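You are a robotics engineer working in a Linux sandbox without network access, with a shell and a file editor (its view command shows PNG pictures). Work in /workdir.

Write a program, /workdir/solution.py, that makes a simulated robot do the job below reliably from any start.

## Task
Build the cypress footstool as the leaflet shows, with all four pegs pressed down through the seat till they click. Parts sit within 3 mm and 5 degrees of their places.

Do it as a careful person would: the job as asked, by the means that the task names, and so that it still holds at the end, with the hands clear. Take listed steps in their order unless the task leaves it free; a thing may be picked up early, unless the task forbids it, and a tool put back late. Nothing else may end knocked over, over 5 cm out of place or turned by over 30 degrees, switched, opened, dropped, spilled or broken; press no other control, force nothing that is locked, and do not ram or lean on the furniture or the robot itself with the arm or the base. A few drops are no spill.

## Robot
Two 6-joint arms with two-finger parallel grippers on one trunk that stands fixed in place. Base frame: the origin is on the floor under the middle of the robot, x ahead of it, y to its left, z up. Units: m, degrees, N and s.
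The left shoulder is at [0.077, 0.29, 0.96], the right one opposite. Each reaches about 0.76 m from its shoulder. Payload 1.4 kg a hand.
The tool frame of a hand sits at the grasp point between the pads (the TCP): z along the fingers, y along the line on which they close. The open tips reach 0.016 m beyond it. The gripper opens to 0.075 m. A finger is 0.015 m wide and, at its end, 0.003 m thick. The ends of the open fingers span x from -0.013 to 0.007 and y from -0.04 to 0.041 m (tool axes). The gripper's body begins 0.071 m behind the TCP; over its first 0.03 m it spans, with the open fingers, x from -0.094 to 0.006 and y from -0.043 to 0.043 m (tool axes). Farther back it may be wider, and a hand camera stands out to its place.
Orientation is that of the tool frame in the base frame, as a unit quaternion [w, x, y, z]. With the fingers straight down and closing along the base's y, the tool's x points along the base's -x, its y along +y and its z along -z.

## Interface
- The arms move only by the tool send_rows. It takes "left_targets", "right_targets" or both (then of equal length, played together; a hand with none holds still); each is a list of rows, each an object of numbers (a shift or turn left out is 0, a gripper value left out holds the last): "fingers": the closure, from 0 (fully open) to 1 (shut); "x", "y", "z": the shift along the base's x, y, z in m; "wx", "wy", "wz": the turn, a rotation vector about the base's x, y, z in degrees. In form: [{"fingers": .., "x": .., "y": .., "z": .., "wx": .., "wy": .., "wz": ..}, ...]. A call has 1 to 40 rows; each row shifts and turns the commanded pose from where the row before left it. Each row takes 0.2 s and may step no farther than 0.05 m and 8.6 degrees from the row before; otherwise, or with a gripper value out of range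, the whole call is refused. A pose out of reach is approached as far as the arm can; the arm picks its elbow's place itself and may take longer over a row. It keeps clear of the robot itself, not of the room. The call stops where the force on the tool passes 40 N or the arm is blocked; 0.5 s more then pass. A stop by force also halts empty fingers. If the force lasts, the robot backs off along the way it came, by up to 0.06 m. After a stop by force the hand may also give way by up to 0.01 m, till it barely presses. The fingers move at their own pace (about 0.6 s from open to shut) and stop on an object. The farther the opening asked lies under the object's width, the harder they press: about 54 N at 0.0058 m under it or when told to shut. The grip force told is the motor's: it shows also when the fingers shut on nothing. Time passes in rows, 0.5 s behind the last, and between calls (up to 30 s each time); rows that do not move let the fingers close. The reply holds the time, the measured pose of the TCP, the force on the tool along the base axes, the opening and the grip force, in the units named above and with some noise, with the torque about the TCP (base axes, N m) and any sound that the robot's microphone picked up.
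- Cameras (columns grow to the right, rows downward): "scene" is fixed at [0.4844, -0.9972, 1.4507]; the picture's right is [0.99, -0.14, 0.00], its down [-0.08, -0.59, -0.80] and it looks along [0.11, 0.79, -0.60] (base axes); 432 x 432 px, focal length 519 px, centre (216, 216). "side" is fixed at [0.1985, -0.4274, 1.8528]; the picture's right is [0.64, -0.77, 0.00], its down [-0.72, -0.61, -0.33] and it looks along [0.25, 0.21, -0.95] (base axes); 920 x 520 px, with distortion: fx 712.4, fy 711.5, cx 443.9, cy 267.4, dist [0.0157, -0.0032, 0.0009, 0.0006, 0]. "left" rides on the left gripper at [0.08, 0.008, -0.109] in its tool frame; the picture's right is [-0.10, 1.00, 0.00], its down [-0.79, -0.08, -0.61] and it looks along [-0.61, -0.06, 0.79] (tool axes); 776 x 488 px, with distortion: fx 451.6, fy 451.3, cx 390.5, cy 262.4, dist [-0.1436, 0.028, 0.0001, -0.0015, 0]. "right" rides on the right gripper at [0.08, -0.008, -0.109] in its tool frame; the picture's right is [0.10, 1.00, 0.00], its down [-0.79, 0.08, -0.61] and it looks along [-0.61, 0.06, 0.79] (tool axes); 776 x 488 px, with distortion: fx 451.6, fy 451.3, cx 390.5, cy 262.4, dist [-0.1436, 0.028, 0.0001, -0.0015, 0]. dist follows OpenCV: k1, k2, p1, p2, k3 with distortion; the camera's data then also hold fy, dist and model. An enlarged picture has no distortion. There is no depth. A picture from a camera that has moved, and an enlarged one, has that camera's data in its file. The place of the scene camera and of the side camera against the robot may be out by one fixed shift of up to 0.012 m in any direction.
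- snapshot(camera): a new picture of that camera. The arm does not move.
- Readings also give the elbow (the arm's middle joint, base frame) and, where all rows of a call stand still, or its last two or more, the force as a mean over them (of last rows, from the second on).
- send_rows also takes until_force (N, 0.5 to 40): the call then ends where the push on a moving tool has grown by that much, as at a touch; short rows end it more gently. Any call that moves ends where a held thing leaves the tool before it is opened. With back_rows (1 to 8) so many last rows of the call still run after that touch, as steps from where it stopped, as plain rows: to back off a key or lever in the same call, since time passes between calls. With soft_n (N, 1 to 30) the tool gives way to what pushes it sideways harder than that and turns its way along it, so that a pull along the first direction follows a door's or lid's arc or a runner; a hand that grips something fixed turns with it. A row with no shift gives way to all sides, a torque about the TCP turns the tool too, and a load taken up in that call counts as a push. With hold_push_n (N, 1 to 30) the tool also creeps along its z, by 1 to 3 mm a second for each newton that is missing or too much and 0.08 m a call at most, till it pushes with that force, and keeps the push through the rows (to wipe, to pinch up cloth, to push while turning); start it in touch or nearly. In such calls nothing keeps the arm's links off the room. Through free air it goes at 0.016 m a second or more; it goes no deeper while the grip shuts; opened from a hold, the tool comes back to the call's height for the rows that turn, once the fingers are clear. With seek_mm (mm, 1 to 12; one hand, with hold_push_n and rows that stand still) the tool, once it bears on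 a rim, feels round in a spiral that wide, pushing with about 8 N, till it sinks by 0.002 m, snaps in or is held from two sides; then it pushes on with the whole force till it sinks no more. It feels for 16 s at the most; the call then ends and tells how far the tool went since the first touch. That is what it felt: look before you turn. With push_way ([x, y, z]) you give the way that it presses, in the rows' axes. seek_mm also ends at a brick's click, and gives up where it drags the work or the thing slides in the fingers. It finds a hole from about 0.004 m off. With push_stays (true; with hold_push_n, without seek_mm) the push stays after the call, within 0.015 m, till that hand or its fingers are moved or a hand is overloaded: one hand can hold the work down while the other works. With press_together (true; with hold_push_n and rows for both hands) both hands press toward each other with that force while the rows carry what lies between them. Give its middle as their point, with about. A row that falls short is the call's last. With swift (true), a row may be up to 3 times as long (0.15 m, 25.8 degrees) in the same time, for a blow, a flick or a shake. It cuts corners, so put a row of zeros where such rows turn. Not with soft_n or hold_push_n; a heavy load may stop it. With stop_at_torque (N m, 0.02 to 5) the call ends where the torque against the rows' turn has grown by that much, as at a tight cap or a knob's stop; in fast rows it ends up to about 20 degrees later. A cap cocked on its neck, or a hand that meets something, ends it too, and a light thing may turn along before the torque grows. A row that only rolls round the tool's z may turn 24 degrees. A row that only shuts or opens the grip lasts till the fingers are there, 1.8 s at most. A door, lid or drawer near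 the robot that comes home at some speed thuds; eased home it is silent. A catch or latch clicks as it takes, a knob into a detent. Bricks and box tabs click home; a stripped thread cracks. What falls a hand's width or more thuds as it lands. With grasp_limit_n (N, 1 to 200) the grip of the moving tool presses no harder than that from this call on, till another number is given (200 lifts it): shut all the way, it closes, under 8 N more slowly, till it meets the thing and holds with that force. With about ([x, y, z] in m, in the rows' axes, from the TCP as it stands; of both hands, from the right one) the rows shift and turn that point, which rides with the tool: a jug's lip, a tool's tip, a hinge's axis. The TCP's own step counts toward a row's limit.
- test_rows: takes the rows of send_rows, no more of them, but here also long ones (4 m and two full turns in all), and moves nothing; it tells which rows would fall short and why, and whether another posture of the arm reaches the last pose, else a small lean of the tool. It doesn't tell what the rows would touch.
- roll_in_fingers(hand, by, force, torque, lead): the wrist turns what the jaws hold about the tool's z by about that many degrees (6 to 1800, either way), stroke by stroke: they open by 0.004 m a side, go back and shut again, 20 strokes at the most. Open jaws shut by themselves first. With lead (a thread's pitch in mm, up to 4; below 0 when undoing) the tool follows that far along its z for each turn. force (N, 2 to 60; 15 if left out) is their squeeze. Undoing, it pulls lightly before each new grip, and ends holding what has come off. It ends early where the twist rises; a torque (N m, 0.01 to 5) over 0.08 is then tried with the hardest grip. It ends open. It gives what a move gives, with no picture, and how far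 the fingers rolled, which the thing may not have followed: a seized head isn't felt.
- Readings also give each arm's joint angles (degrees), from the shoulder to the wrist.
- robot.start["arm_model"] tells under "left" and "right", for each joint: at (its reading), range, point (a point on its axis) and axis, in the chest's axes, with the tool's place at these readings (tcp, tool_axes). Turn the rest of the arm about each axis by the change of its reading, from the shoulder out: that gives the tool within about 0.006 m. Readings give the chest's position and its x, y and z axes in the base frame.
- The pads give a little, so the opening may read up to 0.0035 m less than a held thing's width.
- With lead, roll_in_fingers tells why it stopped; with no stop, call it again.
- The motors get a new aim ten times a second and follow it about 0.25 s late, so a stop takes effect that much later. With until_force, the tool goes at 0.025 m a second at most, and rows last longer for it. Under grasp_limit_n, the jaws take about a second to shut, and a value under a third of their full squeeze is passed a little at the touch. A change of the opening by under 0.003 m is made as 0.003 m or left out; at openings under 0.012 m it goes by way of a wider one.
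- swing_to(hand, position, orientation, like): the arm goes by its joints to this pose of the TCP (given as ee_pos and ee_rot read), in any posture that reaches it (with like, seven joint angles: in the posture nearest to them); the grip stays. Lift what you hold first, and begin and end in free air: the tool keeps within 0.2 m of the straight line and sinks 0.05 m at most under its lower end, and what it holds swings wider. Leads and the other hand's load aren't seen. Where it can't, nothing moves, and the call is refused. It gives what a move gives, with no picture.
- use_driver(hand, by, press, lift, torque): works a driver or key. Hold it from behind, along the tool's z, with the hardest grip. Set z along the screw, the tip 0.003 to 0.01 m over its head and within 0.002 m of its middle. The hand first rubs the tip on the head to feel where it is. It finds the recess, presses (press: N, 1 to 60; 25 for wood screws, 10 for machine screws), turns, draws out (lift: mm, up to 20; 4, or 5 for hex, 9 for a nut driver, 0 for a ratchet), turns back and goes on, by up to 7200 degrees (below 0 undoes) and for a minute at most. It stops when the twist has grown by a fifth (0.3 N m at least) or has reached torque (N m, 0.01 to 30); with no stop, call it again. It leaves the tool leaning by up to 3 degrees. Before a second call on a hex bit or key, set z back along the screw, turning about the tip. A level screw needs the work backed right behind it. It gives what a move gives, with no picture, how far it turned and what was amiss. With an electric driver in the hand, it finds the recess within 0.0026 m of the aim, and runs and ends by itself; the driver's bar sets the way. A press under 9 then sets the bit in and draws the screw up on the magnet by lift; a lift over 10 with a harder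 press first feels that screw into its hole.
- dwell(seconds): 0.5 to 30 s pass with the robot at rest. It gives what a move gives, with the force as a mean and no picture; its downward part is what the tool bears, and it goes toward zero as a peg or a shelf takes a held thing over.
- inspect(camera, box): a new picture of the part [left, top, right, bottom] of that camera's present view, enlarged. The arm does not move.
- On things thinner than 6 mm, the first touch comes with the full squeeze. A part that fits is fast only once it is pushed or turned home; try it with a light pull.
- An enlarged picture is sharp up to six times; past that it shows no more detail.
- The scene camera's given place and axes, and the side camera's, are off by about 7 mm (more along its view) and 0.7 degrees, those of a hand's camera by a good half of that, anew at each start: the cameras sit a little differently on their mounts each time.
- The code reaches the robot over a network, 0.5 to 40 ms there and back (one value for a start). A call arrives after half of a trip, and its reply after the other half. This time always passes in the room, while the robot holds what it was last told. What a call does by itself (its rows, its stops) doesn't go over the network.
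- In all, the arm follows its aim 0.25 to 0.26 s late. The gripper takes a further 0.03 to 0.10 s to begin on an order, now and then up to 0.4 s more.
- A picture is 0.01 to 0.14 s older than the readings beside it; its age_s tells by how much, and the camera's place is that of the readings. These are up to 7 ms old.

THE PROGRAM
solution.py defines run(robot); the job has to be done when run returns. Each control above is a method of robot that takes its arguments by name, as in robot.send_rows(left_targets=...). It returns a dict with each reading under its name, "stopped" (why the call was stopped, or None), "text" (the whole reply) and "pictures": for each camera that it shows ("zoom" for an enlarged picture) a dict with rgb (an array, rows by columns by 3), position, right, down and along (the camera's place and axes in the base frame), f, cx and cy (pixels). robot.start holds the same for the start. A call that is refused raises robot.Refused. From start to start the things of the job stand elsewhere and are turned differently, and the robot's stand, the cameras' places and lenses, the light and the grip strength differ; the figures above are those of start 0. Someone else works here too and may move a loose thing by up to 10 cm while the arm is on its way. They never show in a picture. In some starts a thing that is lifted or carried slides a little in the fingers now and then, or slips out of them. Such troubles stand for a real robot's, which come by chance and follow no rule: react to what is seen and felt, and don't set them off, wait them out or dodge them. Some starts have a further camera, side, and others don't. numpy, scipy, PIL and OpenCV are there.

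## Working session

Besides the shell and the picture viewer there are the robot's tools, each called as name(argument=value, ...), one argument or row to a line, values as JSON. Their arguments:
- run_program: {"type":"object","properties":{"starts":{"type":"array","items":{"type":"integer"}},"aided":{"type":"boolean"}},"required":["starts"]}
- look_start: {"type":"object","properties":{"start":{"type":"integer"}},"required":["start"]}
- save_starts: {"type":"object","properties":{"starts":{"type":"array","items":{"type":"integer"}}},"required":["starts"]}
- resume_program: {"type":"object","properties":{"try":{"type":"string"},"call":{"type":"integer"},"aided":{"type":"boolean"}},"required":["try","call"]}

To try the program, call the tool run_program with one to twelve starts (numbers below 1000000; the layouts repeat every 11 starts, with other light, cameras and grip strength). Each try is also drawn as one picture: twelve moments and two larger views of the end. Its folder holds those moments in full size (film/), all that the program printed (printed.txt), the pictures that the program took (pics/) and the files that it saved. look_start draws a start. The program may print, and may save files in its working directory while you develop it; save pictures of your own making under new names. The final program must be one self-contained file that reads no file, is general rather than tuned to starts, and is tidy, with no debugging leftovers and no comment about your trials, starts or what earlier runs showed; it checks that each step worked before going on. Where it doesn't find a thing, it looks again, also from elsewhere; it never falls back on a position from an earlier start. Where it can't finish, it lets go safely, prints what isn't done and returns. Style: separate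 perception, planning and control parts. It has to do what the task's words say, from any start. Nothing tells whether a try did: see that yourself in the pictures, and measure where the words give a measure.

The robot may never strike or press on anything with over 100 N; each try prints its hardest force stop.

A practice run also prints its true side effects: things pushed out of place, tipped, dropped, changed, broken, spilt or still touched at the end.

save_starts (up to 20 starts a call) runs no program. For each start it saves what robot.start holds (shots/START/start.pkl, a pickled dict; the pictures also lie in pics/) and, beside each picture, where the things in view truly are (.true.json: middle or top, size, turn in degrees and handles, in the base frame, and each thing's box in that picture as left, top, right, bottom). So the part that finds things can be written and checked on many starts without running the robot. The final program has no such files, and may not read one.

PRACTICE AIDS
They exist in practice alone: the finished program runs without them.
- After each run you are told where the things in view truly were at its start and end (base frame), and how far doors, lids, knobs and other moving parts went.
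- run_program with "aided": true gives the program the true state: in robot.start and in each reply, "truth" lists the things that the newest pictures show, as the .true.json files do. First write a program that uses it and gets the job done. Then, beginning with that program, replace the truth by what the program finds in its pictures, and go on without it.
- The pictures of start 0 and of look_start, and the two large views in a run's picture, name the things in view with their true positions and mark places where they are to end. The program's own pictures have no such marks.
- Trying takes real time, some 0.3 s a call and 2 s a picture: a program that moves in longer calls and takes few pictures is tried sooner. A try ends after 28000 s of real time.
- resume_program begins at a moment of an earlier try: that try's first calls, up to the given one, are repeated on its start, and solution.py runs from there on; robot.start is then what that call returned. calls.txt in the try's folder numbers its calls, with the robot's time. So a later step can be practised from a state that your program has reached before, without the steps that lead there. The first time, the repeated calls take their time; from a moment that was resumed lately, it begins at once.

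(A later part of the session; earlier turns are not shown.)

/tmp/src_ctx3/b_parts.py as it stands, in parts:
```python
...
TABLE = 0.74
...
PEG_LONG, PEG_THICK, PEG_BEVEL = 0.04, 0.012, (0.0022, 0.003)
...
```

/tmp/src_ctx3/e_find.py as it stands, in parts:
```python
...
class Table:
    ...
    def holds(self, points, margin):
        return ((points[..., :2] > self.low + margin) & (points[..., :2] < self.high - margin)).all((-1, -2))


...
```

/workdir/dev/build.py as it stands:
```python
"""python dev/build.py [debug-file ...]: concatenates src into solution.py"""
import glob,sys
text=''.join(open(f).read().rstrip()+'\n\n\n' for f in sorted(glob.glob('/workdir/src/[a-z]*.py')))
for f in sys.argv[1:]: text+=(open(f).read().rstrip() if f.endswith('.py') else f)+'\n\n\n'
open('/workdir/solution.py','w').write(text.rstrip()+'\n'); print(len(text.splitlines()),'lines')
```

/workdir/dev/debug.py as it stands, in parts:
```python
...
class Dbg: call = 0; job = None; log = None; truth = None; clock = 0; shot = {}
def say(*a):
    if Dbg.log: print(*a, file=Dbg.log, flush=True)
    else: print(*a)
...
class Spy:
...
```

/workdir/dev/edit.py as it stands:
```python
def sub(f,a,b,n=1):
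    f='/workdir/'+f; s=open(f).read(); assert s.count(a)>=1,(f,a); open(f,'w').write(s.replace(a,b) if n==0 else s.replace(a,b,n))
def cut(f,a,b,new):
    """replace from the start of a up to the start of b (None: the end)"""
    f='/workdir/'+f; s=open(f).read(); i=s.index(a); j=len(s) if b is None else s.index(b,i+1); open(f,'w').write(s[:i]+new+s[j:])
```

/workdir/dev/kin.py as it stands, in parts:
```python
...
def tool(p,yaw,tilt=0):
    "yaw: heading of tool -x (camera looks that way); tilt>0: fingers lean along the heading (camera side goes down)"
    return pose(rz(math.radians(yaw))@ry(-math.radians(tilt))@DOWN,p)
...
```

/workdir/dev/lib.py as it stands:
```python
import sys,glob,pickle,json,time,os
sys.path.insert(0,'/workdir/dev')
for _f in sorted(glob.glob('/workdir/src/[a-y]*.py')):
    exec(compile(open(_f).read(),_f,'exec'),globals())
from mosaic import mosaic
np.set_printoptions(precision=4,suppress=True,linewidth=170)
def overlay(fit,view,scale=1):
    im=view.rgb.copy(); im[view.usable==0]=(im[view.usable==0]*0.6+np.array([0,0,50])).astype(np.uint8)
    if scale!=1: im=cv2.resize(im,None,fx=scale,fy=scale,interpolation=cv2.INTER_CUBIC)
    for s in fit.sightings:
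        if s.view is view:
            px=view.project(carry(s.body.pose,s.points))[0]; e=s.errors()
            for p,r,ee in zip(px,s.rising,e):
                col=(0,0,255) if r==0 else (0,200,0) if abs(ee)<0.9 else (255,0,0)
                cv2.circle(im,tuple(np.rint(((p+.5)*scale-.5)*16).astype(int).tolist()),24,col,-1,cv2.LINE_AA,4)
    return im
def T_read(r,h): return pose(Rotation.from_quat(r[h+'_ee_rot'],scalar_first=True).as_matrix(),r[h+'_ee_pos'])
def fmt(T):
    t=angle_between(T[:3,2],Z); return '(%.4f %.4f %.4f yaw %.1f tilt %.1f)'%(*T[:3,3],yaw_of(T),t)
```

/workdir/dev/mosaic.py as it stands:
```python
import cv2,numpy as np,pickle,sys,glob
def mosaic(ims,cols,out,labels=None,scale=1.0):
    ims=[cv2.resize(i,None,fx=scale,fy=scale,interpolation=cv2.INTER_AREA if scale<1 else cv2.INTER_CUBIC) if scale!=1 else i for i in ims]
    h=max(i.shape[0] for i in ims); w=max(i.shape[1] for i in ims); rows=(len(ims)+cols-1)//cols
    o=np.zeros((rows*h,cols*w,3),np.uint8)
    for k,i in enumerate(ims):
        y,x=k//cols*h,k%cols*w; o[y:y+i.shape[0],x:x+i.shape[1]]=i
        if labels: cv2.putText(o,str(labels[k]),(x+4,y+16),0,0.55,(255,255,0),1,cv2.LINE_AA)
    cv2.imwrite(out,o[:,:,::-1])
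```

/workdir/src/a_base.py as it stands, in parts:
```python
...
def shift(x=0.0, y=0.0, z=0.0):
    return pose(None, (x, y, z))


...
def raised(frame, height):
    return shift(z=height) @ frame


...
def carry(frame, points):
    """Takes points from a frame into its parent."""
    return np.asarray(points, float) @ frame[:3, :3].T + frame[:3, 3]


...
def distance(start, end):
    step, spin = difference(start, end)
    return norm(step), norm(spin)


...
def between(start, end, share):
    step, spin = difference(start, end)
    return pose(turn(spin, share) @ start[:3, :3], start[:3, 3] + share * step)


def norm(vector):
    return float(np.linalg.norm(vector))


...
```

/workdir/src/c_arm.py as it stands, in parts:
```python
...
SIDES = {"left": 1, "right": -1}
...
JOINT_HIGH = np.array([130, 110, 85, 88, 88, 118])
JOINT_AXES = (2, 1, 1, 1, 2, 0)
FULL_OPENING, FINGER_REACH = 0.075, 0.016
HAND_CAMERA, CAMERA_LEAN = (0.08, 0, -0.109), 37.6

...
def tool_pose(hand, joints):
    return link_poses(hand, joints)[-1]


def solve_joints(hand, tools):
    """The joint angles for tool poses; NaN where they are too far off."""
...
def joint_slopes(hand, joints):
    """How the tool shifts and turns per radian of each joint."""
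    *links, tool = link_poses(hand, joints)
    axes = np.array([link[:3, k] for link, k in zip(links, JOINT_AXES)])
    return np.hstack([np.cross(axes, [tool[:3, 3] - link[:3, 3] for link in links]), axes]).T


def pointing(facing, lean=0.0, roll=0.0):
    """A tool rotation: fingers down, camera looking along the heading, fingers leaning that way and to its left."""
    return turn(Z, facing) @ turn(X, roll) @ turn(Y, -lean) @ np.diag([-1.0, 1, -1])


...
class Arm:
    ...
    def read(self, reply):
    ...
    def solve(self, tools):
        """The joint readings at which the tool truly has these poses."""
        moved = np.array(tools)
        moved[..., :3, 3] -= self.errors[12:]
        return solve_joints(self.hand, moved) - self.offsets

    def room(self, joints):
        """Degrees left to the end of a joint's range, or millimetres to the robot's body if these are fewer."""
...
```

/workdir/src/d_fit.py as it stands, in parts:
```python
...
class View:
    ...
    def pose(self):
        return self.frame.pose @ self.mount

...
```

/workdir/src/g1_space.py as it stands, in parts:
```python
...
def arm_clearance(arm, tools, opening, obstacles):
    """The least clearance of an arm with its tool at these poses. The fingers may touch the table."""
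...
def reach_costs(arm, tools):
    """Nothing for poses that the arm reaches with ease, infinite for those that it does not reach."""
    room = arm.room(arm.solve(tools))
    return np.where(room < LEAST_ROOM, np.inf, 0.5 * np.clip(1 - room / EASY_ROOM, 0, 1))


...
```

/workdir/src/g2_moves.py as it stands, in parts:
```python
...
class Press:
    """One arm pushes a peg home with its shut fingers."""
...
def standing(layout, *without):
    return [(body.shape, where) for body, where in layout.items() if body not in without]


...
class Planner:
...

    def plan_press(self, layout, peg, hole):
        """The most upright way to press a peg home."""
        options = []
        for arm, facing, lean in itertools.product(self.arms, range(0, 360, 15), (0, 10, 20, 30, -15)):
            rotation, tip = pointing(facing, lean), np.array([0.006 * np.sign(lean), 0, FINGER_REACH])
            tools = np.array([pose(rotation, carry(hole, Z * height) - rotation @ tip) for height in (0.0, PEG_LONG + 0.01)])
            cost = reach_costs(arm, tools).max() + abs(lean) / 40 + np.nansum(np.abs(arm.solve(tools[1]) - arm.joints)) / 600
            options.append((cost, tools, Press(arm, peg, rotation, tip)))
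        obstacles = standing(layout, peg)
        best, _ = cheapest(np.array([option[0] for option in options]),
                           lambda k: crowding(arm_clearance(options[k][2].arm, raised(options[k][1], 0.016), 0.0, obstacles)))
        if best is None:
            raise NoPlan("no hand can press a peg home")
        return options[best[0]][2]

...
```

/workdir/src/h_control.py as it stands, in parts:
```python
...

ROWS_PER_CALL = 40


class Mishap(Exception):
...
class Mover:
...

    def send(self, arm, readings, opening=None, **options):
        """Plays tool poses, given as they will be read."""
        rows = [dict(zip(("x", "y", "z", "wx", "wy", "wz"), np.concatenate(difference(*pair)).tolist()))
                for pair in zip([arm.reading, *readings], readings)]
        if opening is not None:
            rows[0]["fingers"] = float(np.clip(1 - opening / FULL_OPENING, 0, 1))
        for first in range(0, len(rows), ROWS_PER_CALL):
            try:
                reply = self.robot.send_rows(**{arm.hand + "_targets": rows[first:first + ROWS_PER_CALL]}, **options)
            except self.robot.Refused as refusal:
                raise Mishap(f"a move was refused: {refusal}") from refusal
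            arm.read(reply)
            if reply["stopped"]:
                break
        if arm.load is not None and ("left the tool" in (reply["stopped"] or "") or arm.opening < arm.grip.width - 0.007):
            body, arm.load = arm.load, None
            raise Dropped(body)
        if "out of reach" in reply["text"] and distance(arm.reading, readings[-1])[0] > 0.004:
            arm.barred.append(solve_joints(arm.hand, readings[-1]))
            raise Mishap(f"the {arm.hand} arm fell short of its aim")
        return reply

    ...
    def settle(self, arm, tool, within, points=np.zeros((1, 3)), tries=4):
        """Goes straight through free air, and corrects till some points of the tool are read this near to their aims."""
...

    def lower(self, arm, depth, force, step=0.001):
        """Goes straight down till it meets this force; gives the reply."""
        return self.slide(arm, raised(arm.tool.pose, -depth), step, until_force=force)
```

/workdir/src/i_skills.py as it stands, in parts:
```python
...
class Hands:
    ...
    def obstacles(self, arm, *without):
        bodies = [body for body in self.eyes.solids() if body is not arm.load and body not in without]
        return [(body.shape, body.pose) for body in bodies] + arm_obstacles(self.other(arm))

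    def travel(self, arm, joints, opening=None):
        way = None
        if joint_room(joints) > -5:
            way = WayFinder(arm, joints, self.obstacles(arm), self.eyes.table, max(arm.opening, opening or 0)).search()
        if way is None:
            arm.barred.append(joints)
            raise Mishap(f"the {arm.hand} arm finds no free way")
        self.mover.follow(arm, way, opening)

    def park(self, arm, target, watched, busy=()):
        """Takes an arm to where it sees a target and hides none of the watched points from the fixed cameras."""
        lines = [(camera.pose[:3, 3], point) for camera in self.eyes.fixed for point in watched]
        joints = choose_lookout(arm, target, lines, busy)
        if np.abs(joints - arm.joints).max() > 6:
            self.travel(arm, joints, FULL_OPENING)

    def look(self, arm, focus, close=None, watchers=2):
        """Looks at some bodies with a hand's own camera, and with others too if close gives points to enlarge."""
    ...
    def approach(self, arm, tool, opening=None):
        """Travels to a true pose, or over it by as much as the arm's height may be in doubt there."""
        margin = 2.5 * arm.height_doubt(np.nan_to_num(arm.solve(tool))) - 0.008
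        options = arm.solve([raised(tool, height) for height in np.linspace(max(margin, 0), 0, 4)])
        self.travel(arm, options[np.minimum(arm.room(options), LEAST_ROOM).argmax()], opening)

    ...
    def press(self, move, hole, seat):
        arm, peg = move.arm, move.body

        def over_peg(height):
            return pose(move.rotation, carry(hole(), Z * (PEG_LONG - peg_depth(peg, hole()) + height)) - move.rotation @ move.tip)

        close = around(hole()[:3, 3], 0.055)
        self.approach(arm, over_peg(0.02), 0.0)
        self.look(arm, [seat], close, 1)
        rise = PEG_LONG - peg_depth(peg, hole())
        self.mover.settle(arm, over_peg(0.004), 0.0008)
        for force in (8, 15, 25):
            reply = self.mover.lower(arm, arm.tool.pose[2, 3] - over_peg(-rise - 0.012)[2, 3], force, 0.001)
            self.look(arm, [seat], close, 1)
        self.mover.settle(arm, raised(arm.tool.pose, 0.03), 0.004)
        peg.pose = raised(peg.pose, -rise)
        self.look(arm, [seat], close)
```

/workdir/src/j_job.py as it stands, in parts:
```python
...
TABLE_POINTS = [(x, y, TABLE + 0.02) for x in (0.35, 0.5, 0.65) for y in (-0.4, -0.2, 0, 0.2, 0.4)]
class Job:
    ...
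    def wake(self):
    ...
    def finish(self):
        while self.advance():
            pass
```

```bash
cd /workdir; grep -v "^  File\|^    [a-z~^]" runs/011_start6/log.txt | cut -c1-250 | sed 's/the commanded pose.*//' 
```

```text
== advance at call 236 0s site [498.5 26.5 740.0] y90.1 t0.0 built 4 leg[0.8 -0.9 0.0] y0.1 t0.0 leg[0.1 0.4 0.0] y0.2 t0.0 rail[0.9 -0.7 0.9] y0.5 t0.1 seat[0.1 0.1 -0.0] y-0.0 t0.1 
park left    
   237 209s l n12 cmd[-268.0 245.1 134.8] 41.9d got[-268.1 244.0 137.5] F[0 -0 0] w74.9 g0    
take right peg [352.6 87.9 746.0] y27.1 t90.1  
   238 212s r n15 cmd[100.1 365.5 -164.3] 41.1d got[100.2 365.2 -163.9] F[-1 -2 1] w32.3 g0    
 look 239 r 0.3s r 0.67/27 P 0.88/39 d[0.2 -0.5 -0.0] 0.5 p 0.54/14 p 0.21/25 tool r[0.2 2.0 -3.5] 0.8 s[4 4 5]
   240 215s r n9 cmd[-23.3 -18.7 -50.4] 29.4d got[-22.9 -19.1 -52.3] F[0 0 -1] w32.3 g0    
 look 241 r 0.4s  tool r[1.2 -2.6 -2.6] 0.7 s[4 5 5]
   242 216s r n1 cmd[-1.7 4.1 -1.4] 0.7d got[-1.4 4.3 -0.7] F[-0 -0 1] w32.3 g0    
   243 218s r n3 cmd[29.9 16.2 -29.5] 0.2d got[29.3 15.3 -30.1] F[-2 -1 1] w32.3 g0    
 look 244 r 0.7s b 0.54/140 tool r[-1.6 0.5 -0.1] 0.3 s[3 3 3]
   245 219s r n1 cmd[2.3 -0.2 -3.0] 0.3d got[1.4 1.5 -2.5] F[0 0 1] w32.3 g0    
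   246 220s r n1 cmd[0.5 -1.1 -0.3] 0.3d got[1.4 -0.6 -0.1] F[-1 0 0] w32.3 g0    
   247 220s r n1 cmd[-0.3 -0.7 -0.3] 0.1d got[0.0 -1.2 -0.1] F[0 0 1] w32.3 g0    
   248 222s r n8 cmd[0.0 0.0 -8.0] 0.0d got[-0.4 -0.4 -0.5] F[-1 -1 3] w32.2 g0 {'until_force': 8} STOP in row 3 (right hand): touch  ['stopped in row 3 (right hand)']
   249 223s r n1 cmd[0.0 0.0 0.0] 0.0d got[-0.1 0.5 -0.4] F[-0 0 0] w10.2 g57    
   250 224s r n2 cmd[-0.0 -0.1 25.0] 0.0d got[0.3 -0.8 23.6] F[1 0 -1] w10.2 g57    
fit_in right   
   251 232s r n37 cmd[209.0 -144.7 181.8] 139.7d got[208.3 -144.5 182.6] F[-2 1 -0] w10.2 g57    
 look 254 rlc 1.1s S 0.98/546 d[-1.2 -0.3 0.1] 0.3 l 0.64/17 P* 0.87/45 d[1.0 4.3 0.1] 1.2 tool l[-1.1 -0.9 -2.2] 1.1 s[2 2 3] r[1.2 3.1 -0.1] 0.3 s[3 5 6]
   255 234s r n2 cmd[-2.6 -3.4 -22.7] 1.4d got[-2.9 -2.4 -21.3] F[1 0 1] w10.2 g57    
   256 235s r n1 cmd[0.3 -0.4 -0.9] 0.4d got[0.3 -0.5 -1.6] F[-2 1 0] w10.2 g56    
 look 259 rli 1.0s S 0.87/581 d[0.2 -0.1 0.7] 0.1 l 0.59/20 P* 0.86/41 d[0.5 0.2 0.5] 2.4 tool r[0.1 0.8 1.0] 0.1 s[1 2 3]
   260 237s r n1 cmd[0.5 -1.3 -0.6] 2.1d got[1.1 -1.9 -0.5] F[0 1 -0] w10.2 g57    
   261 238s r n1 cmd[-0.4 0.4 -0.0] 0.4d got[-0.3 0.7 -1.4] F[0 -0 0] w10.2 g57    
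   262 238s r n1 cmd[-0.1 0.1 0.8] 0.3d got[-0.2 -0.2 -0.1] F[1 0 -1] w10.2 g57    
   263 239s r n1 cmd[-0.0 0.3 0.9] 0.1d got[0.0 0.0 0.1] F[-0 1 -0] w10.2 g57    
   264 240s r n1 cmd[-0.0 0.3 0.8] 0.2d got[-0.4 0.5 1.7] F[0 -0 0] w10.2 g58    
   265 242s r n6 cmd[-0.1 -0.0 -10.3] 0.0d got[-0.2 0.3 -7.5] F[1 0 0] w10.2 g57 {'until_force': 8}   
   266 244s r n7 cmd[-0.1 -0.0 -6.8] 0.0d got[0.3 -0.6 -8.4] F[1 -0 0] w10.2 g57 {'until_force': 8}   
 look 267 r 0.5s S 0.93/167 l 0.69/20 P* 1.00/6 d[0.5 -0.1 -0.7] 0.2 tool r[0.5 0.0 -0.4] 0.2 s[2 3 3]
let_go right 
   268 245s r n1 cmd[0.0 0.0 0.0] 0.0d got[0.1 0.6 -0.9] F[2 1 -0] w32.3 g0    
   269 247s r n4 cmd[0.8 -33.8 34.3] 0.3d got[0.0 -32.3 35.8] F[-2 0 0] w32.3 g0    
 look 272 rli 1.0s S 0.97/615 d[-0.0 0.2 0.4] 0.1 P 0.95/53 d[0.7 0.1 -9.1] 9.7 tool r[0.6 1.3 1.1] 0.2 s[2 3 4]
== advance at call 272 247s site [499.3 26.5 740.0] y90.2 t0.0 built 4 leg[0.5 -0.1 -0.0] y0.1 t0.0 leg[-0.1 1.1 0.0] y0.0 t0.0 rail[0.8 0.5 0.5] y0.4 t0.1 seat[0.4 0.4 1.0] y-0.0 t0.2 {0: np.float64(22.7)}
park left    
press   seat [499.0 26.8 869.0] y90.2 t0.2 
   273 253s r n21 cmd[-3.4 40.6 -10.4] 135.1d got[-3.9 39.2 -8.8] F[-2 -1 -1] w0.0 g40    
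 look 275 rl 0.5s S 0.92/443 d[-0.4 -0.2 -0.2] 0.0 tool r[0.6 1.1 -0.4] 0.4 s[3 5 6]
   276 255s r n2 cmd[0.3 2.8 -22.2] 1.1d got[1.6 1.6 -24.3] F[1 2 2] w0.0 g41    
   277 255s r n1 cmd[-0.7 0.9 1.2] 0.2d got[-0.3 0.5 0.0] F[0 -1 -1] w0.0 g40    
   278 256s r n1 cmd[-0.5 0.6 1.2] 0.2d got[-0.9 0.8 3.4] F[-2 -1 -0] w0.0 g41    
   279 259s r n35 cmd[-0.2 -0.1 -34.7] 0.0d got[3.1 2.6 -5.8] F[0 1 0] w0.0 g40 {'until_force': 8} STOP in row 14 (right hand): touch  ['stopped in row 14 (right hand)']
 look 281 rl 0.6s S 0.91/436 d[0.5 0.0 0.1] 0.3 p 0.32/19 tool r[-0.5 -1.0 -0.5] 0.3 s[3 4 4]
   282 267s r n30 cmd[-0.1 -0.0 -29.0] 0.0d got[8.2 4.1 -14.6] F[-1 -1 -0] w0.0 g40 {'until_force': 15} STOP in row 30 (right hand): touch  ['stopped in row 30 (right hand)']
 look 284 rl 0.7s S 0.92/419 p 0.53/15 tool
   285 272s r n16 cmd[-0.0 -0.0 -15.2] 0.0d got[6.7 2.2 -3.1] F[-2 -2 12] w0.0 g41 {'until_force': 25}   
 look 287 rl 1.5s S 0.31/418 p 0.00/18 tool r[0.7 -0.7 0.1] 0.8 s[1 2 2]
 look 287 rl 0.5s S 0.91/434 d[3.3 -0.6 1.4] 2.7 l 0.20/5 p 0.00/19 tool r[0.1 0.2 0.7] 0.6 s[0 0 1]
   288 275s r n3 cmd[0.0 0.0 30.0] 0.0d got[-7.9 -3.4 15.0] F[-1 0 -1] w0.0 g40    
   289 276s r n1 cmd[4.8 2.0 9.1] 1.7d got[4.3 2.7 9.4] F[-3 -1 0] w0.0 g41    
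   290 276s r n1 cmd[2.2 0.4 3.4] 0.8d got[2.1 1.0 2.8] F[3 2 -0] w0.0 g40    
 look 293 rli 0.8s S 0.91/603 d[-1.7 -0.0 -1.0] 2.3 l 0.34/29 tool r[-0.9 1.1 -1.5] 0.5 s[2 3 3]
== advance at call 293 276s site [498.8 26.6 740.0] y90.5 t0.0 built 3 leg[0.3 -0.1 -0.0] y-0.2 t0.0 leg[-0.3 0.1 0.0] y-0.3 t0.0 rail[0.6 -0.9 0.7] y0.0 t0.1 seat[-0.9 -1.9 1.3] y1.0 t0.2 
Traceback (most recent call last):
<run_path>.NoPlan: the peg cannot be moved out of the way
```

```bash
cd /workdir; W=500 C=3 python dev/off.py 11:6 272 275 281 284 287 >/dev/null; sed -n '279,290p' runs/011_start6/calls.txt; ls runs/011_start6
```

```text
279 259.4 s send_rows
280 259.4 s snapshot
281 259.5 s inspect
282 266.9 s send_rows
283 266.9 s snapshot
284 267.1 s inspect
285 271.5 s send_rows
286 271.5 s snapshot
287 271.7 s inspect
288 274.9 s send_rows
289 275.6 s send_rows
290 276.3 s send_rows
calls.txt
ck
film
film.png
log.txt
pics
printed.txt
solution.py
```

View /workdir/view/m1.png

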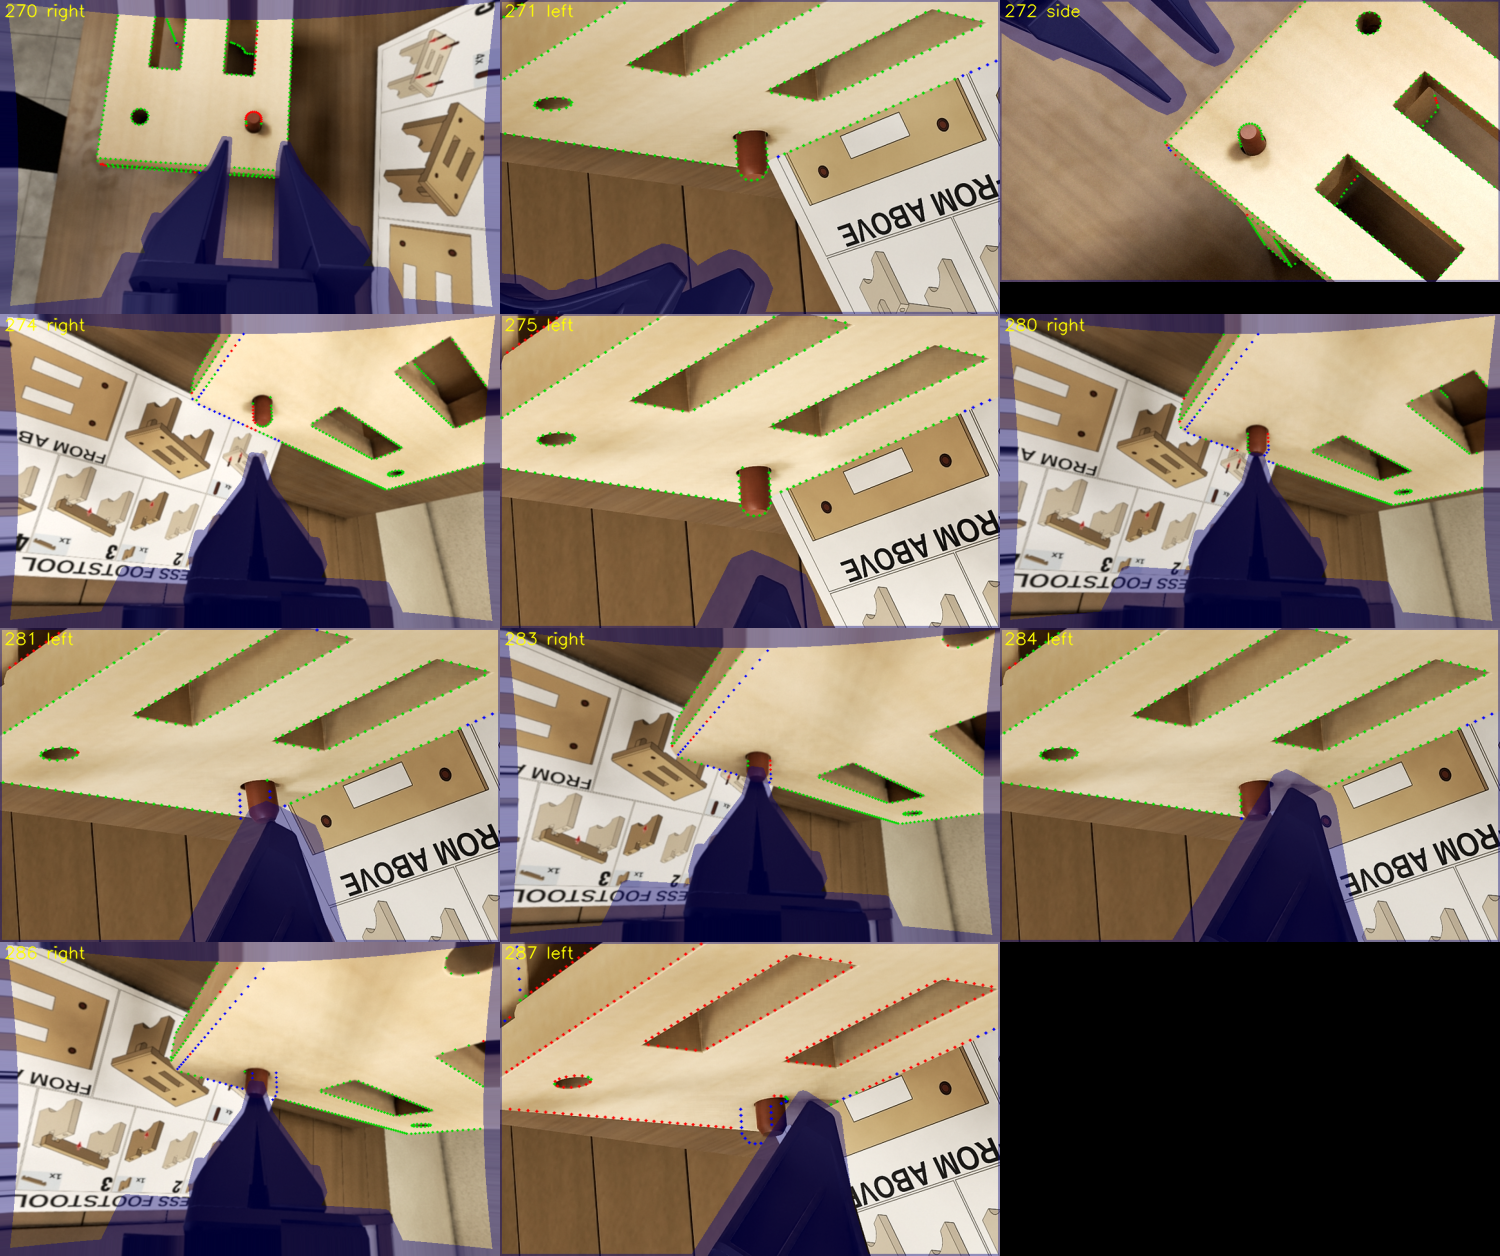

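```bash
cd /workdir; cat > /tmp/exp.py <<'E'
def run(robot):
    Dbg.log=open('log.txt','w'); spy=Spy(robot); job=Job(spy)
    Planner.choose_site=lambda *a:(np.eye(4),[])
    job.wake(); H=job.hands; rng=np.random.default_rng(int(abs(robot.start['left_ee_pos'][0])*1e5)); data=[]
    for arm in job.arms:
        s=SIDES[arm.hand]
        for k in range(6):
            while True:
                R=pointing(rng.uniform(-180,180),rng.uniform(-15,35),0); p=np.array([rng.uniform(0.33,0.6),s*rng.uniform(-0.1,0.45),TABLE])
                T=pose(R,p-R@(Z*FINGER_REACH)+Z*0.004)
                if job.eyes.table.holds(p[None],0.03) and arm.room(arm.solve([T,raised(T,0.04)])).min()>8 and arm_clearance(arm,[raised(T,0.012)],0.0,H.obstacles(arm))>0.018: break
            try:
                H.approach(arm,raised(T,0.025),0.0)
                r=H.mover.lower(arm,0.06,5,0.002)
                H.mover.send(arm,[raised(arm.reading,0.004)]); r=H.mover.send(arm,[arm.reading])
                rec=[(np.zeros(3),{k:v for k,v in r.items() if k.startswith(arm.hand)})]; tot=np.zeros(3)
                for n in range(9):
                    d=np.array([0,0,-0.004 if n<2 else -0.003]); tot=tot+d
                    r=H.mover.send(arm,[shift(*d)@arm.reading]*3); rec.append((tot,{k:v for k,v in r.items() if k.startswith(arm.hand)}))
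                    if r['stopped'] or r[arm.hand+'_contact_force'][2]>23: break
                H.mover.send(arm,[raised(arm.reading,0.03)]); H.mover.send(arm,[raised(arm.reading,0.02)])
                data.append((arm.hand,rec))
            except Mishap as e: say('mishap',e)
        H.park(arm,np.array([0.47,s*0.2,TABLE]),TABLE_POINTS)
    pickle.dump(data,open('stiff.pkl','wb'))
E
python dev/build.py dev/debug.py /tmp/exp.py; sed -i 's/self.eyes.table, max/self.eyes.table, max/' src/i_skills.py
```

```text
2542 lines
```

run_program(
  starts=[1,2,7],
)

```text
start 1: the program ran to its end; ended at 252 s after 160 calls; force stops 0; side effects: none; picture: runs/012_start1/film.png
truly, at the start (base frame, m): footstool leg middle [0.555, 0.005, 0.806], turned -65.0 degrees; footstool leg middle [0.406, -0.234, 0.806], turned -65.0 degrees; footstool rail middle [0.429, -0.13, 0.762], turned -15.0 degrees; footstool seat middle [0.592, 0.203, 0.751], turned -142.0 degrees; cherry peg middle [0.315, 0.118, 0.746], turned -3.0 degrees; cherry peg middle [0.403, -0.021, 0.746], turned -53.0 degrees; cherry peg middle [0.343, -0.011, 0.746], turned 114.0 degrees; cherry peg middle [0.411, 0.032, 0.746], turned 50.0 degrees
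truly, at the end (base frame, m): footstool leg middle [0.555, 0.005, 0.806], turned -65.0 degrees; footstool leg middle [0.406, -0.234, 0.806], turned -65.0 degrees; footstool rail middle [0.429, -0.13, 0.762], turned -15.0 degrees; footstool seat middle [0.592, 0.203, 0.751], turned -142.0 degrees; cherry peg middle [0.315, 0.118, 0.746], turned -3.0 degrees; cherry peg middle [0.403, -0.021, 0.746], turned -53.0 degrees; cherry peg middle [0.343, -0.011, 0.746], turned 114.0 degrees; cherry peg middle [0.411, 0.032, 0.746], turned 50.0 degrees

start 2: the program ran to its end; ended at 215 s after 144 calls; force stops 0; side effects: none; picture: runs/012_start2/film.png
truly, at the start (base frame, m): footstool leg middle [0.593, 0.04, 0.806], turned -109.0 degrees; footstool leg middle [0.504, -0.146, 0.806], turned -62.0 degrees; footstool rail middle [0.586, -0.267, 0.762], turned -155.0 degrees; footstool seat middle [0.556, 0.342, 0.751], turned -45.0 degrees; cherry peg middle [0.538, 0.145, 0.746], turned 24.0 degrees; cherry peg middle [0.394, -0.002, 0.746], turned -38.0 degrees; cherry peg middle [0.453, -0.008, 0.746], turned -53.0 degrees; cherry peg middle [0.396, -0.159, 0.746], turned -46.0 degrees
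truly, at the end (base frame, m): footstool leg middle [0.593, 0.04, 0.806], turned -109.0 degrees; footstool leg middle [0.504, -0.146, 0.806], turned -62.0 degrees; footstool rail middle [0.586, -0.267, 0.762], turned -155.0 degrees; footstool seat middle [0.556, 0.342, 0.751], turned -45.0 degrees; cherry peg middle [0.538, 0.145, 0.746], turned 24.0 degrees; cherry peg middle [0.394, -0.002, 0.746], turned -38.0 degrees; cherry peg middle [0.453, -0.008, 0.746], turned -53.0 degrees; cherry peg middle [0.396, -0.159, 0.746], turned -46.0 degrees

start 7: the program ran to its end; ended at 244 s after 154 calls; force stops 0; side effects: none; picture: runs/012_start7/film.png
truly, at the start (base frame, m): footstool leg middle [0.54, 0.049, 0.806], turned -119.0 degrees; footstool leg middle [0.469, -0.248, 0.806], turned -91.0 degrees; footstool rail middle [0.505, -0.387, 0.762], turned -17.0 degrees; footstool seat middle [0.613, 0.226, 0.751], turned -178.0 degrees; cherry peg middle [0.315, 0.247, 0.746], turned -144.0 degrees; cherry peg middle [0.386, 0.105, 0.746], turned -38.0 degrees; cherry peg middle [0.509, -0.079, 0.746], turned 160.0 degrees; cherry peg middle [0.393, -0.02, 0.746], turned 146.0 degrees
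truly, at the end (base frame, m): footstool leg middle [0.54, 0.049, 0.806], turned -119.0 degrees; footstool leg middle [0.469, -0.248, 0.806], turned -91.0 degrees; footstool rail middle [0.505, -0.387, 0.762], turned -17.0 degrees; footstool seat middle [0.613, 0.226, 0.751], turned -178.0 degrees; cherry peg middle [0.315, 0.247, 0.746], turned -144.0 degrees; cherry peg middle [0.386, 0.105, 0.746], turned -38.0 degrees; cherry peg middle [0.509, -0.079, 0.746], turned 160.0 degrees; cherry peg middle [0.393, -0.02, 0.746], turned 146.0 degrees
```

```bash
cd /workdir; cat > /tmp/st.py <<'E'
import sys; sys.path.insert(0,'/workdir/dev')
from lib import *
A=[];B=[];n=0
for s in (1,2,7):
    for hand,rec in pickle.load(open(f'/workdir/runs/012_start{s}/stiff.pkl','rb')):
        T0=T_read(rec[0][1],hand); show=n<5; n+=1
        if show: print(hand,np.round(solve_joints(hand,T0)),T0[:3,3])
        for d,r in rec[1:]:
            T=T_read(r,hand); q=solve_joints(hand,T); qc=solve_joints(hand,shift(*d)@T0)
            w=np.r_[r[hand+'_contact_force'],r[hand+'_torque']]; tau=joint_slopes(hand,q).T@w
            if show: print('  cmd',d[2]*1000,'got',np.round((T-T0)[:3,3]*1000,1),'F',w[:3],'dq',np.round(q-qc,2),'tau',np.round(tau,2))
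            if w[2]>3: A.append(np.radians(q-qc));B.append(tau)
A=np.array(A);B=np.array(B)
for j in range(6):
    a,b=A[:,j],B[:,j]; M=np.c_[b,np.sign(b)]; c=np.linalg.lstsq(M,a,rcond=None)[0]
    print(j,'k',(b@b)/(a@b),'with offset',1/c[0],np.degrees(c[1]),'res deg',np.degrees((a-M@c).std()),'tau rms',b.std())
E
python /tmp/st.py
```

```text
left [  3.  65. -30.  68.  -5. -19.] [0.4614 0.2903 0.7601]
  cmd -4.0 got [ 1.3  0.2 -1.8] F [1.9 0.6 1.5] dq [ 0.01 -0.01 -0.55  0.46  0.02  0.01] tau [ 0.24 -0.97 -0.83 -0.3   0.04  0.01]
  cmd -8.0 got [ 0.8  0.  -2.4] F [3.9 1.2 5.6] dq [-0.01 -0.54 -0.33  0.75  0.01 -0.02] tau [ 0.53 -2.99 -2.08 -0.41  0.   -0.02]
  cmd -11.0 got [ 0.9 -0.2 -2.8] F [-0.8 -0.1  7.7] dq [-0.03 -0.66 -0.67  1.32 -0.01 -0.03] tau [-0.04 -2.85 -0.91  0.83 -0.2   0.  ]
  cmd -13.999999999999998 got [ 1.  -0.3 -3.5] F [ 4.3  0.2 11. ] dq [-0.   -0.92 -0.7   1.6  -0.11  0.01] tau [ 0.1  -5.16 -2.99 -0.01 -0.26 -0.05]
  cmd -16.999999999999996 got [ 1.1 -0.3 -4.1] F [ 3.2  0.5 13.8] dq [ 0.09 -1.22 -0.67  1.84 -0.33  0.01] tau [ 0.17 -6.04 -3.08  0.46 -0.27  0.02]
  cmd -19.999999999999996 got [ 1.2 -0.8 -4.7] F [ 3.5  1.4 17.1] dq [ 0.07 -1.34 -0.94  2.35 -0.47 -0.01] tau [ 0.6  -7.43 -3.71  0.64 -0.2  -0.01]
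  cmd -22.999999999999996 got [ 1.2 -0.7 -5.1] F [ 4.2  2.3 20.8] dq [ 0.14 -1.39 -1.37  3.04 -0.61 -0.02] tau [ 0.96 -8.98 -4.42  0.86 -0.18  0.02]
  cmd -25.999999999999996 got [-0.1 -0.7 -6.3] F [ 3.7  1.9 22.8] dq [ 0.2  -1.72 -1.06  3.26 -0.74  0.06] tau [ 0.77 -9.67 -4.58  1.13 -0.29  0.03]
  cmd -28.999999999999993 got [-0.9 -0.8 -6.7] F [ 5.4  3.  25.7] dq [ 0.16 -1.96 -1.11  3.79 -0.67  0.02] tau [  1.22 -11.11  -5.5    1.04  -0.21   0.06]
left [ -5.  46.   4.  42.   0. -64.] [0.445  0.2306 0.7577]
  cmd -4.0 got [ 0.5  0.3 -2.4] F [-0.8  0.3  0.7] dq [ 0.05 -0.12 -0.21  0.33  0.    0.05] tau [ 0.09 -0.09  0.19  0.21 -0.01  0.01]
  cmd -8.0 got [ 0.2 -0.1 -3.6] F [-0.9  0.6  7.1] dq [ 0.04 -0.38 -0.46  1.03 -0.13  0.04] tau [ 0.21 -2.41 -0.88  0.42 -0.2   0.01]
  cmd -11.0 got [-0.2 -0.7 -4.1] F [-0.3  1.7 12.4] dq [ 0.02 -0.74 -0.44  1.4  -0.29  0.02] tau [ 0.58 -4.51 -2.07  0.39 -0.17  0.11]
  cmd -13.999999999999998 got [-0.5 -0.7 -4.6] F [-1.4  1.7 17.2] dq [ 0.04 -1.05 -0.52  1.88 -0.35  0.04] tau [ 0.51 -6.07 -2.51  0.76 -0.24  0.15]
  cmd -16.999999999999996 got [-0.5 -0.7 -5.3] F [-1.3  2.8 23.1] dq [ 0.1  -1.31 -0.63  2.28 -0.51  0.2 ] tau [ 0.99 -8.31 -3.61  0.85 -0.3   0.13]
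left [-23.  41.  12.  25. -11.  38.] [0.4328 0.1392 0.7584]
  cmd -4.0 got [ 0.3 -0.1 -2. ] F [-0.7 -0.7 -0.1] dq [ 0.02 -0.31  0.01  0.17 -0.03 -0.04] tau [-0.38  0.13  0.19  0.11 -0.16 -0.04]
  cmd -8.0 got [ 0.1  0.3 -3.2] F [ 0.1 -0.3 10.2] dq [ 0.04 -0.67 -0.15  0.83 -0.01  0.04] tau [-0.09 -3.96 -2.24 -0.21 -0.1  -0.02]
  cmd -11.0 got [-0.1  0.5 -3.7] F [-2.5  1.1 13.3] dq [ 0.07 -1.07 -0.13  1.19 -0.01 -0.03] tau [-0.01 -4.54 -1.69  0.47 -0.03 -0.06]
  cmd -13.999999999999998 got [-0.6 -0.2 -4.5] F [-1.8  1.8 20.6] dq [-0.11 -1.28 -0.4   1.85  0.17 -0.18] tau [ 0.29 -7.35 -3.3   0.34  0.1   0.03]
  cmd -16.999999999999996 got [-0.7  0.3 -4.9] F [-3.5  2.5 25.8] dq [-0.01 -1.69 -0.39  2.29  0.03 -0.08] tau [ 0.34 -9.01 -3.68  0.67  0.08 -0.08]
left [ -1.  49.  -3.  40.   6. -42.] [0.4823 0.2768 0.7578]
  cmd -4.0 got [ 0.4 -0.2 -1.7] F [ 0.  -0.9 -0.2] dq [-0.   -0.32  0.    0.17 -0.06  0.  ] tau [-0.37  0.08  0.03 -0.01 -0.16 -0.04]
  cmd -8.0 got [ 0.  -0.3 -3.1] F [-0.2 -0.9  7.6] dq [-0.02 -0.5  -0.34  0.95 -0.05  0.01] tau [-0.39 -3.01 -1.46  0.14 -0.25 -0.01]
  cmd -11.0 got [-0.2 -0.4 -3.6] F [-0.2 -0.3 12.5] dq [ 0.02 -0.79 -0.44  1.4  -0.2   0.04] tau [-0.17 -4.95 -2.42  0.23 -0.27  0.04]
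  cmd -13.999999999999998 got [-0.3 -0.2 -4.4] F [-1.5  0.  15.7] dq [ 0.06 -1.   -0.62  1.89 -0.25  0.08] tau [-0.03 -5.95 -2.54  0.61 -0.21  0.05]
  cmd -16.999999999999996 got [-0.6 -1.  -4.9] F [-1.8  0.8 21.7] dq [ 0.03 -1.21 -0.85  2.51 -0.44  0.13] tau [ 0.29 -8.29 -3.62  0.78 -0.17  0.1 ]
  cmd -19.999999999999996 got [-1.1 -1.3 -5.4] F [-0.5  1.  26. ] dq [ 0.02 -1.66 -0.66  2.71 -0.54  0.23] tau [  0.41 -10.26  -4.94   0.53  -0.24   0.06]
left [-31.  44.   6.  34.  28. -74.] [0.4412 0.1184 0.7589]
  cmd -4.0 got [ 0.6 -0.7 -1.7] F [-0.2  0.4 -0.8] dq [-0.06 -0.26 -0.14  0.26  0.05 -0.07] tau [ 0.1   0.42  0.34  0.12 -0.04  0.04]
  cmd -8.0 got [ 0.1 -0.3 -3. ] F [-1.3  0.5  6.4] dq [-0.07 -0.66 -0.14  0.76  0.12 -0.1 ] tau [-0.04 -2.34 -0.89  0.19  0.17  0.02]
  cmd -11.0 got [ 0.5  0.3 -3.9] F [-1.9  0.1 11.3] dq [-0.17 -0.84 -0.29  1.14  0.61  0.03] tau [-0.28 -4.19 -1.77  0.25  0.32  0.05]
  cmd -13.999999999999998 got [ 0.1  0.6 -4.7] F [-4.4 -0.4 17.4] dq [-0.12 -1.2  -0.25  1.48  0.49  0.22] tau [-0.92 -6.3  -2.39  0.55  0.27  0.08]
  cmd -16.999999999999996 got [ 0.3  1.  -5.3] F [-6.2 -1.4 21.8] dq [-0.13 -1.4  -0.52  2.09  0.64  0.41] tau [-1.58 -7.8  -2.87  0.8   0.14  0.1 ]
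  cmd -19.999999999999996 got [ 0.1  0.9 -5.8] F [-7.  -1.2 27.3] dq [-0.32 -1.63 -0.73  2.7   1.05  0.42] tau [-1.64 -9.8  -3.69  0.97  0.38  0.15]
0 k 448.73599269329156 with offset 381.0819340060675 -0.03478160021954805 res deg 0.0829892009612023 tau rms 1.0896122550978968
1 k 323.82214144816817 with offset 403.45147396841804 0.25985357774762424 res deg 0.14483663381138795 tau rms 2.693154305795036
2 k 408.8364795824282 with offset 423.56144842429563 0.01650499981784557 res deg 0.28278756269440486 tau rms 1.3488317069907316
3 k 19.327975463489487 with offset 21.769794975889546 0.21175471323268466 res deg 0.8768256480317843 tau rms 0.33272786330461973
4 k 26.98319109004402 with offset 25.34459340379319 -0.03905714859576606 res deg 0.35914831604424374 tau rms 0.23483652703718533
5 k 42.94545293967793 with offset 37.739969101087226 -0.018328267984491355 res deg 0.11780464971466219 tau rms 0.08075921621628275
```

```bash
cd /workdir; cat > /tmp/e4.py <<'E'
import sys; sys.path.insert(0,'/workdir/dev')
from edit import *
sub('src/c_arm.py','JOINT_AXES = (2, 1, 1, 1, 2, 0)\n','JOINT_AXES = (2, 1, 1, 1, 2, 0)\nJOINT_STIFFNESS = np.array([400, 360, 400, 23, 25, 38])  # N m per radian\n')
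sub('src/c_arm.py','''def pointing(''','''def joint_give(hand, joints, point, force):
    """The degrees by which the joints must be sent further for a point of the tool to push with a force."""
    lever_arm = tool_pose(hand, joints)[:3, :3] @ point
    return np.degrees(joint_slopes(hand, joints).T @ np.r_[force, np.cross(lever_arm, force)] / JOINT_STIFFNESS)


def pointing(''')
sub('src/h_control.py','''    def send(self, arm, readings, opening=None, **options):
        """Plays tool poses, given as they will be read."""''','''    def send(self, arm, readings, opening=None, origin=None, **options):
        """Plays tool poses, given as they will be read; origin is the last one played, if the tool was held off it."""''')
sub('src/h_control.py','zip([arm.reading, *readings], readings)]','zip([arm.reading if origin is None else origin, *readings], readings)]')
sub('src/h_control.py','''    def lower(''','''    def push_down(self, arm, tip, deepest):
        """Pushes straight down with a point of the tool, a little harder each time, till it clicks or goes no further.

        The soft joints would let the tip skid, so they are sent further by as much as they give. Tells whether it clicked.
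        """
        start, sent, idle_force = arm.tool.pose, arm.reading, arm.force[2]
        force, clicked = 0.0, False

        def bear(force):
            joints = arm.solve(raised(start, arm.tool.pose[2, 3] - start[2, 3]))
            wanted = tool_pose(arm.hand, joints + joint_give(arm.hand, joints, tip, -force * Z))
            rows = math.ceil(distance(sent, wanted)[0] / 0.004) + 1
            return wanted, self.send(arm, [between(sent, wanted, (k + 1) / rows) for k in range(rows)] + [wanted] * 2, origin=sent)

        for _ in range(30):
            force = min(force, max(arm.force[2] - idle_force, 0) + 2) + PUSH_STEP
            sent, reply = bear(force)
            clicked = "click" in str(reply.get("heard"))
            strayed = norm((carry(arm.tool.pose, tip) - carry(start, tip))[:2]) > 0.005
            if reply["stopped"]:
                return clicked
            if clicked or strayed or force > HARDEST_PUSH or arm.tool.pose[2, 3] < start[2, 3] - deepest:
                break
        bear(0.0)
        return clicked

    def lower(''')
sub('src/h_control.py','ROWS_PER_CALL = 40\n','ROWS_PER_CALL = 40\nPUSH_STEP, HARDEST_PUSH = 5.0, 34.0  # N\n')
cut('src/i_skills.py','        for force in (8, 15, 25):','        self.mover.settle(arm, raised(arm.tool.pose, 0.03), 0.004)','''        self.mover.push_down(arm, move.tip, rise + 0.012)
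        self.look(arm, [seat], close, 1)
''')
cut('src/g2_moves.py','    def plan_press(','        obstacles = standing(layout, peg)','''    def plan_press(self, layout, peg, hole):
        """The way to press a peg home that is the most upright and loads the wrist the least."""
        options = []
        for arm, facing, lean in itertools.product(self.arms, range(0, 360, 15), (0, 6, 12, 18, 24, 30, -8)):
            rotation, tip = pointing(facing, lean), np.array([0.0045 * np.clip(lean / 10, -1, 1), 0, FINGER_REACH])
            tools = np.array([pose(rotation, carry(hole, Z * height) - rotation @ tip) for height in (0.0, PEG_LONG)])
            cost = reach_costs(arm, tools).max() + abs(lean) / 40
            if np.isfinite(cost):
                joints = arm.solve(tools[0])
                cost += norm(joint_give(arm.hand, joints, tip, -4 * Z)[3:]) + np.abs(joints - arm.joints).sum() / 900
            options.append((cost, tools, Press(arm, peg, rotation, tip)))
''')
E
python /tmp/e4.py; cat > /tmp/exp.py <<'E'
def resumed(job):
    job.finish()
E
python dev/build.py dev/debug.py /tmp/exp.py "RESUME='/workdir/runs/011_start6/ck/move272.pkl'" LAST_CALL=275
```

```text
2561 lines
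```

resume_program(
  try="011_start6",
  call=272,
)

```text
start 6: the program ran to its end; ended at 277 s after 24 calls; force stops 0; side effects: none; picture: runs/013_start6/film.png
truly, at the start (base frame, m): footstool leg middle [0.576, 0.153, 0.806], turned -79.0 degrees; footstool leg middle [0.576, -0.06, 0.806], turned -80.0 degrees; footstool rail middle [0.491, -0.221, 0.762], turned -167.0 degrees; footstool seat middle [0.619, 0.396, 0.751], turned 137.0 degrees; cherry peg middle [0.437, 0.272, 0.746], turned 163.0 degrees; cherry peg middle [0.356, 0.081, 0.746], turned 122.0 degrees; cherry peg middle [0.435, 0.494, 0.746], turned 144.0 degrees; cherry peg middle [0.421, 0.375, 0.746], turned -106.0 degrees
truly, at the end (base frame, m): footstool leg middle [0.501, 0.105, 0.806], turned -89.0 degrees; footstool leg middle [0.503, -0.064, 0.806], turned -89.0 degrees; footstool rail middle [0.503, 0.02, 0.845], turned -89.0 degrees; footstool seat middle [0.503, 0.02, 0.879], turned 91.0 degrees; cherry peg middle [0.437, 0.272, 0.746], turned 163.0 degrees; cherry peg middle [0.55, -0.064, 0.871], turned -58.0 degrees; cherry peg middle [0.435, 0.494, 0.746], turned 144.0 degrees; cherry peg middle [0.421, 0.375, 0.746], turned -106.0 degrees; cypress footstool leaflet middle [0.829, -0.091, 0.873], turned -92.0 degrees
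calls 296 clock 276.5
```

```bash
cd /workdir; cat > dev/log.sh <<'E'
#!/bin/bash
# dev/log.sh RUNDIR [from-pattern]
grep -v "^  File\|^    [a-z~^]\|^          " /workdir/runs/$1/log.txt | sed "s/the commanded pose.*//; s/\['stopped in row.*//; s/np.float64//g; s/'until_force'/uf/" | cut -c1-${W:-230}
E
chmod +x dev/log.sh; dev/log.sh 013_start6
```

```text
== advance at call 272 0s site [499.3 26.5 740.0] y90.2 t0.0 built 4 leg[0.5 -0.1 -0.0] y0.1 t0.0 leg[-0.1 1.1 0.0] y0.0 t0.0 rail[0.8 0.5 0.5] y0.4 t0.1 seat[0.4 0.4 1.0] y-0.0 t0.2 {0: (22.7)}
park left    
press   seat [499.0 26.8 869.0] y90.2 t0.2 
   273 252s r n21 cmd[-5.2 40.6 -11.7] 124.3d got[-6.1 37.9 -10.1] F[-2 -1 -0] w0.0 g41    
 look 275 rl 0.6s S 0.89/391 d[-0.4 -0.2 -0.3] 0.0 tool r[-0.0 1.4 -0.6] 0.4 s[3 5 6]
   276 254s r n2 cmd[1.4 3.8 -21.9] 1.1d got[2.5 4.3 -23.1] F[2 1 1] w0.0 g41    
   277 254s r n1 cmd[-0.7 -0.1 0.7] 0.3d got[-0.2 0.1 0.9] F[-2 -1 -2] w0.0 g40    
   278 255s r n1 cmd[-0.5 -0.1 0.1] 0.2d got[0.0 0.1 0.2] F[-1 -0 0] w0.0 g41    
   279 256s r n1 cmd[-0.5 -0.1 0.0] 0.2d got[-0.6 -0.5 -1.4] F[1 0 1] w0.0 g41    
   280 258s r n6 cmd[-4.6 -2.1 -6.2] 1.6d got[-1.3 -0.7 -2.2] F[-1 0 2] w0.0 g40    
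   281 259s r n5 cmd[-2.6 -1.2 -5.6] 0.9d got[-0.7 0.2 -4.1] F[0 1 4] w0.0 g40    
   282 261s r n5 cmd[-2.3 -1.1 -6.9] 0.7d got[1.3 0.7 -3.6] F[-1 -1 5] w0.0 g40    
   283 262s r n5 cmd[-1.3 -0.6 -5.0] 0.4d got[0.3 0.4 -2.5] F[-1 -1 9] w0.0 g40    
   284 264s r n6 cmd[-4.1 -1.9 -7.2] 1.3d got[0.0 -1.3 -4.5] F[0 -1 11] w0.0 g41    
   285 265s r n5 cmd[-1.6 -0.7 -6.1] 0.4d got[0.1 0.3 -2.3] F[-3 -1 14] w0.0 g40   heard: snap ['heard']
   286 267s r n5 cmd[-3.5 -1.6 -6.0] 1.1d got[-0.5 0.6 -1.8] F[-2 0 20] w0.0 g40    
   287 269s r n6 cmd[-5.2 -2.4 -7.3] 1.6d got[-0.9 -1.8 -3.0] F[-3 -1 23] w0.0 g40    
   288 270s r n6 cmd[-4.9 -2.3 -7.9] 1.4d got[-1.4 -0.3 -5.8] F[-4 -2 25] w0.0 g41    
   289 274s r n14 cmd[29.9 13.9 28.3] 9.5d got[6.5 2.4 11.2] F[-2 -1 10] w0.0 g40    
 look 291 rl 1.0s S 0.89/372 d[0.8 0.2 0.0] 0.5 p 0.40/5 tool r[-1.8 0.7 1.5] 0.5 s[3 4 5]
   292 276s r n2 cmd[0.1 0.0 30.0] 0.0d got[-2.9 -0.7 20.7] F[-2 -1 -1] w0.0 g41    
   293 276s r n1 cmd[1.6 0.6 5.7] 0.8d got[0.6 1.1 3.3] F[-0 0 -1] w0.0 g40    
 look 296 rli 0.6s S 0.92/582 tool r[0.4 1.2 -1.7] 0.1 s[2 3 3]
== advance at call 296 276s site [499.6 26.3 740.0] y90.9 t0.0 built 4 leg[0.5 1.2 -0.0] y-0.2 t0.0 leg[0.0 0.4 0.0] y-0.6 t0.0 rail[0.9 -0.2 0.9] y-0.2 t0.1 seat[0.5 0.2 1.0] y-0.0 t0.2 {0: (40.3)}
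```

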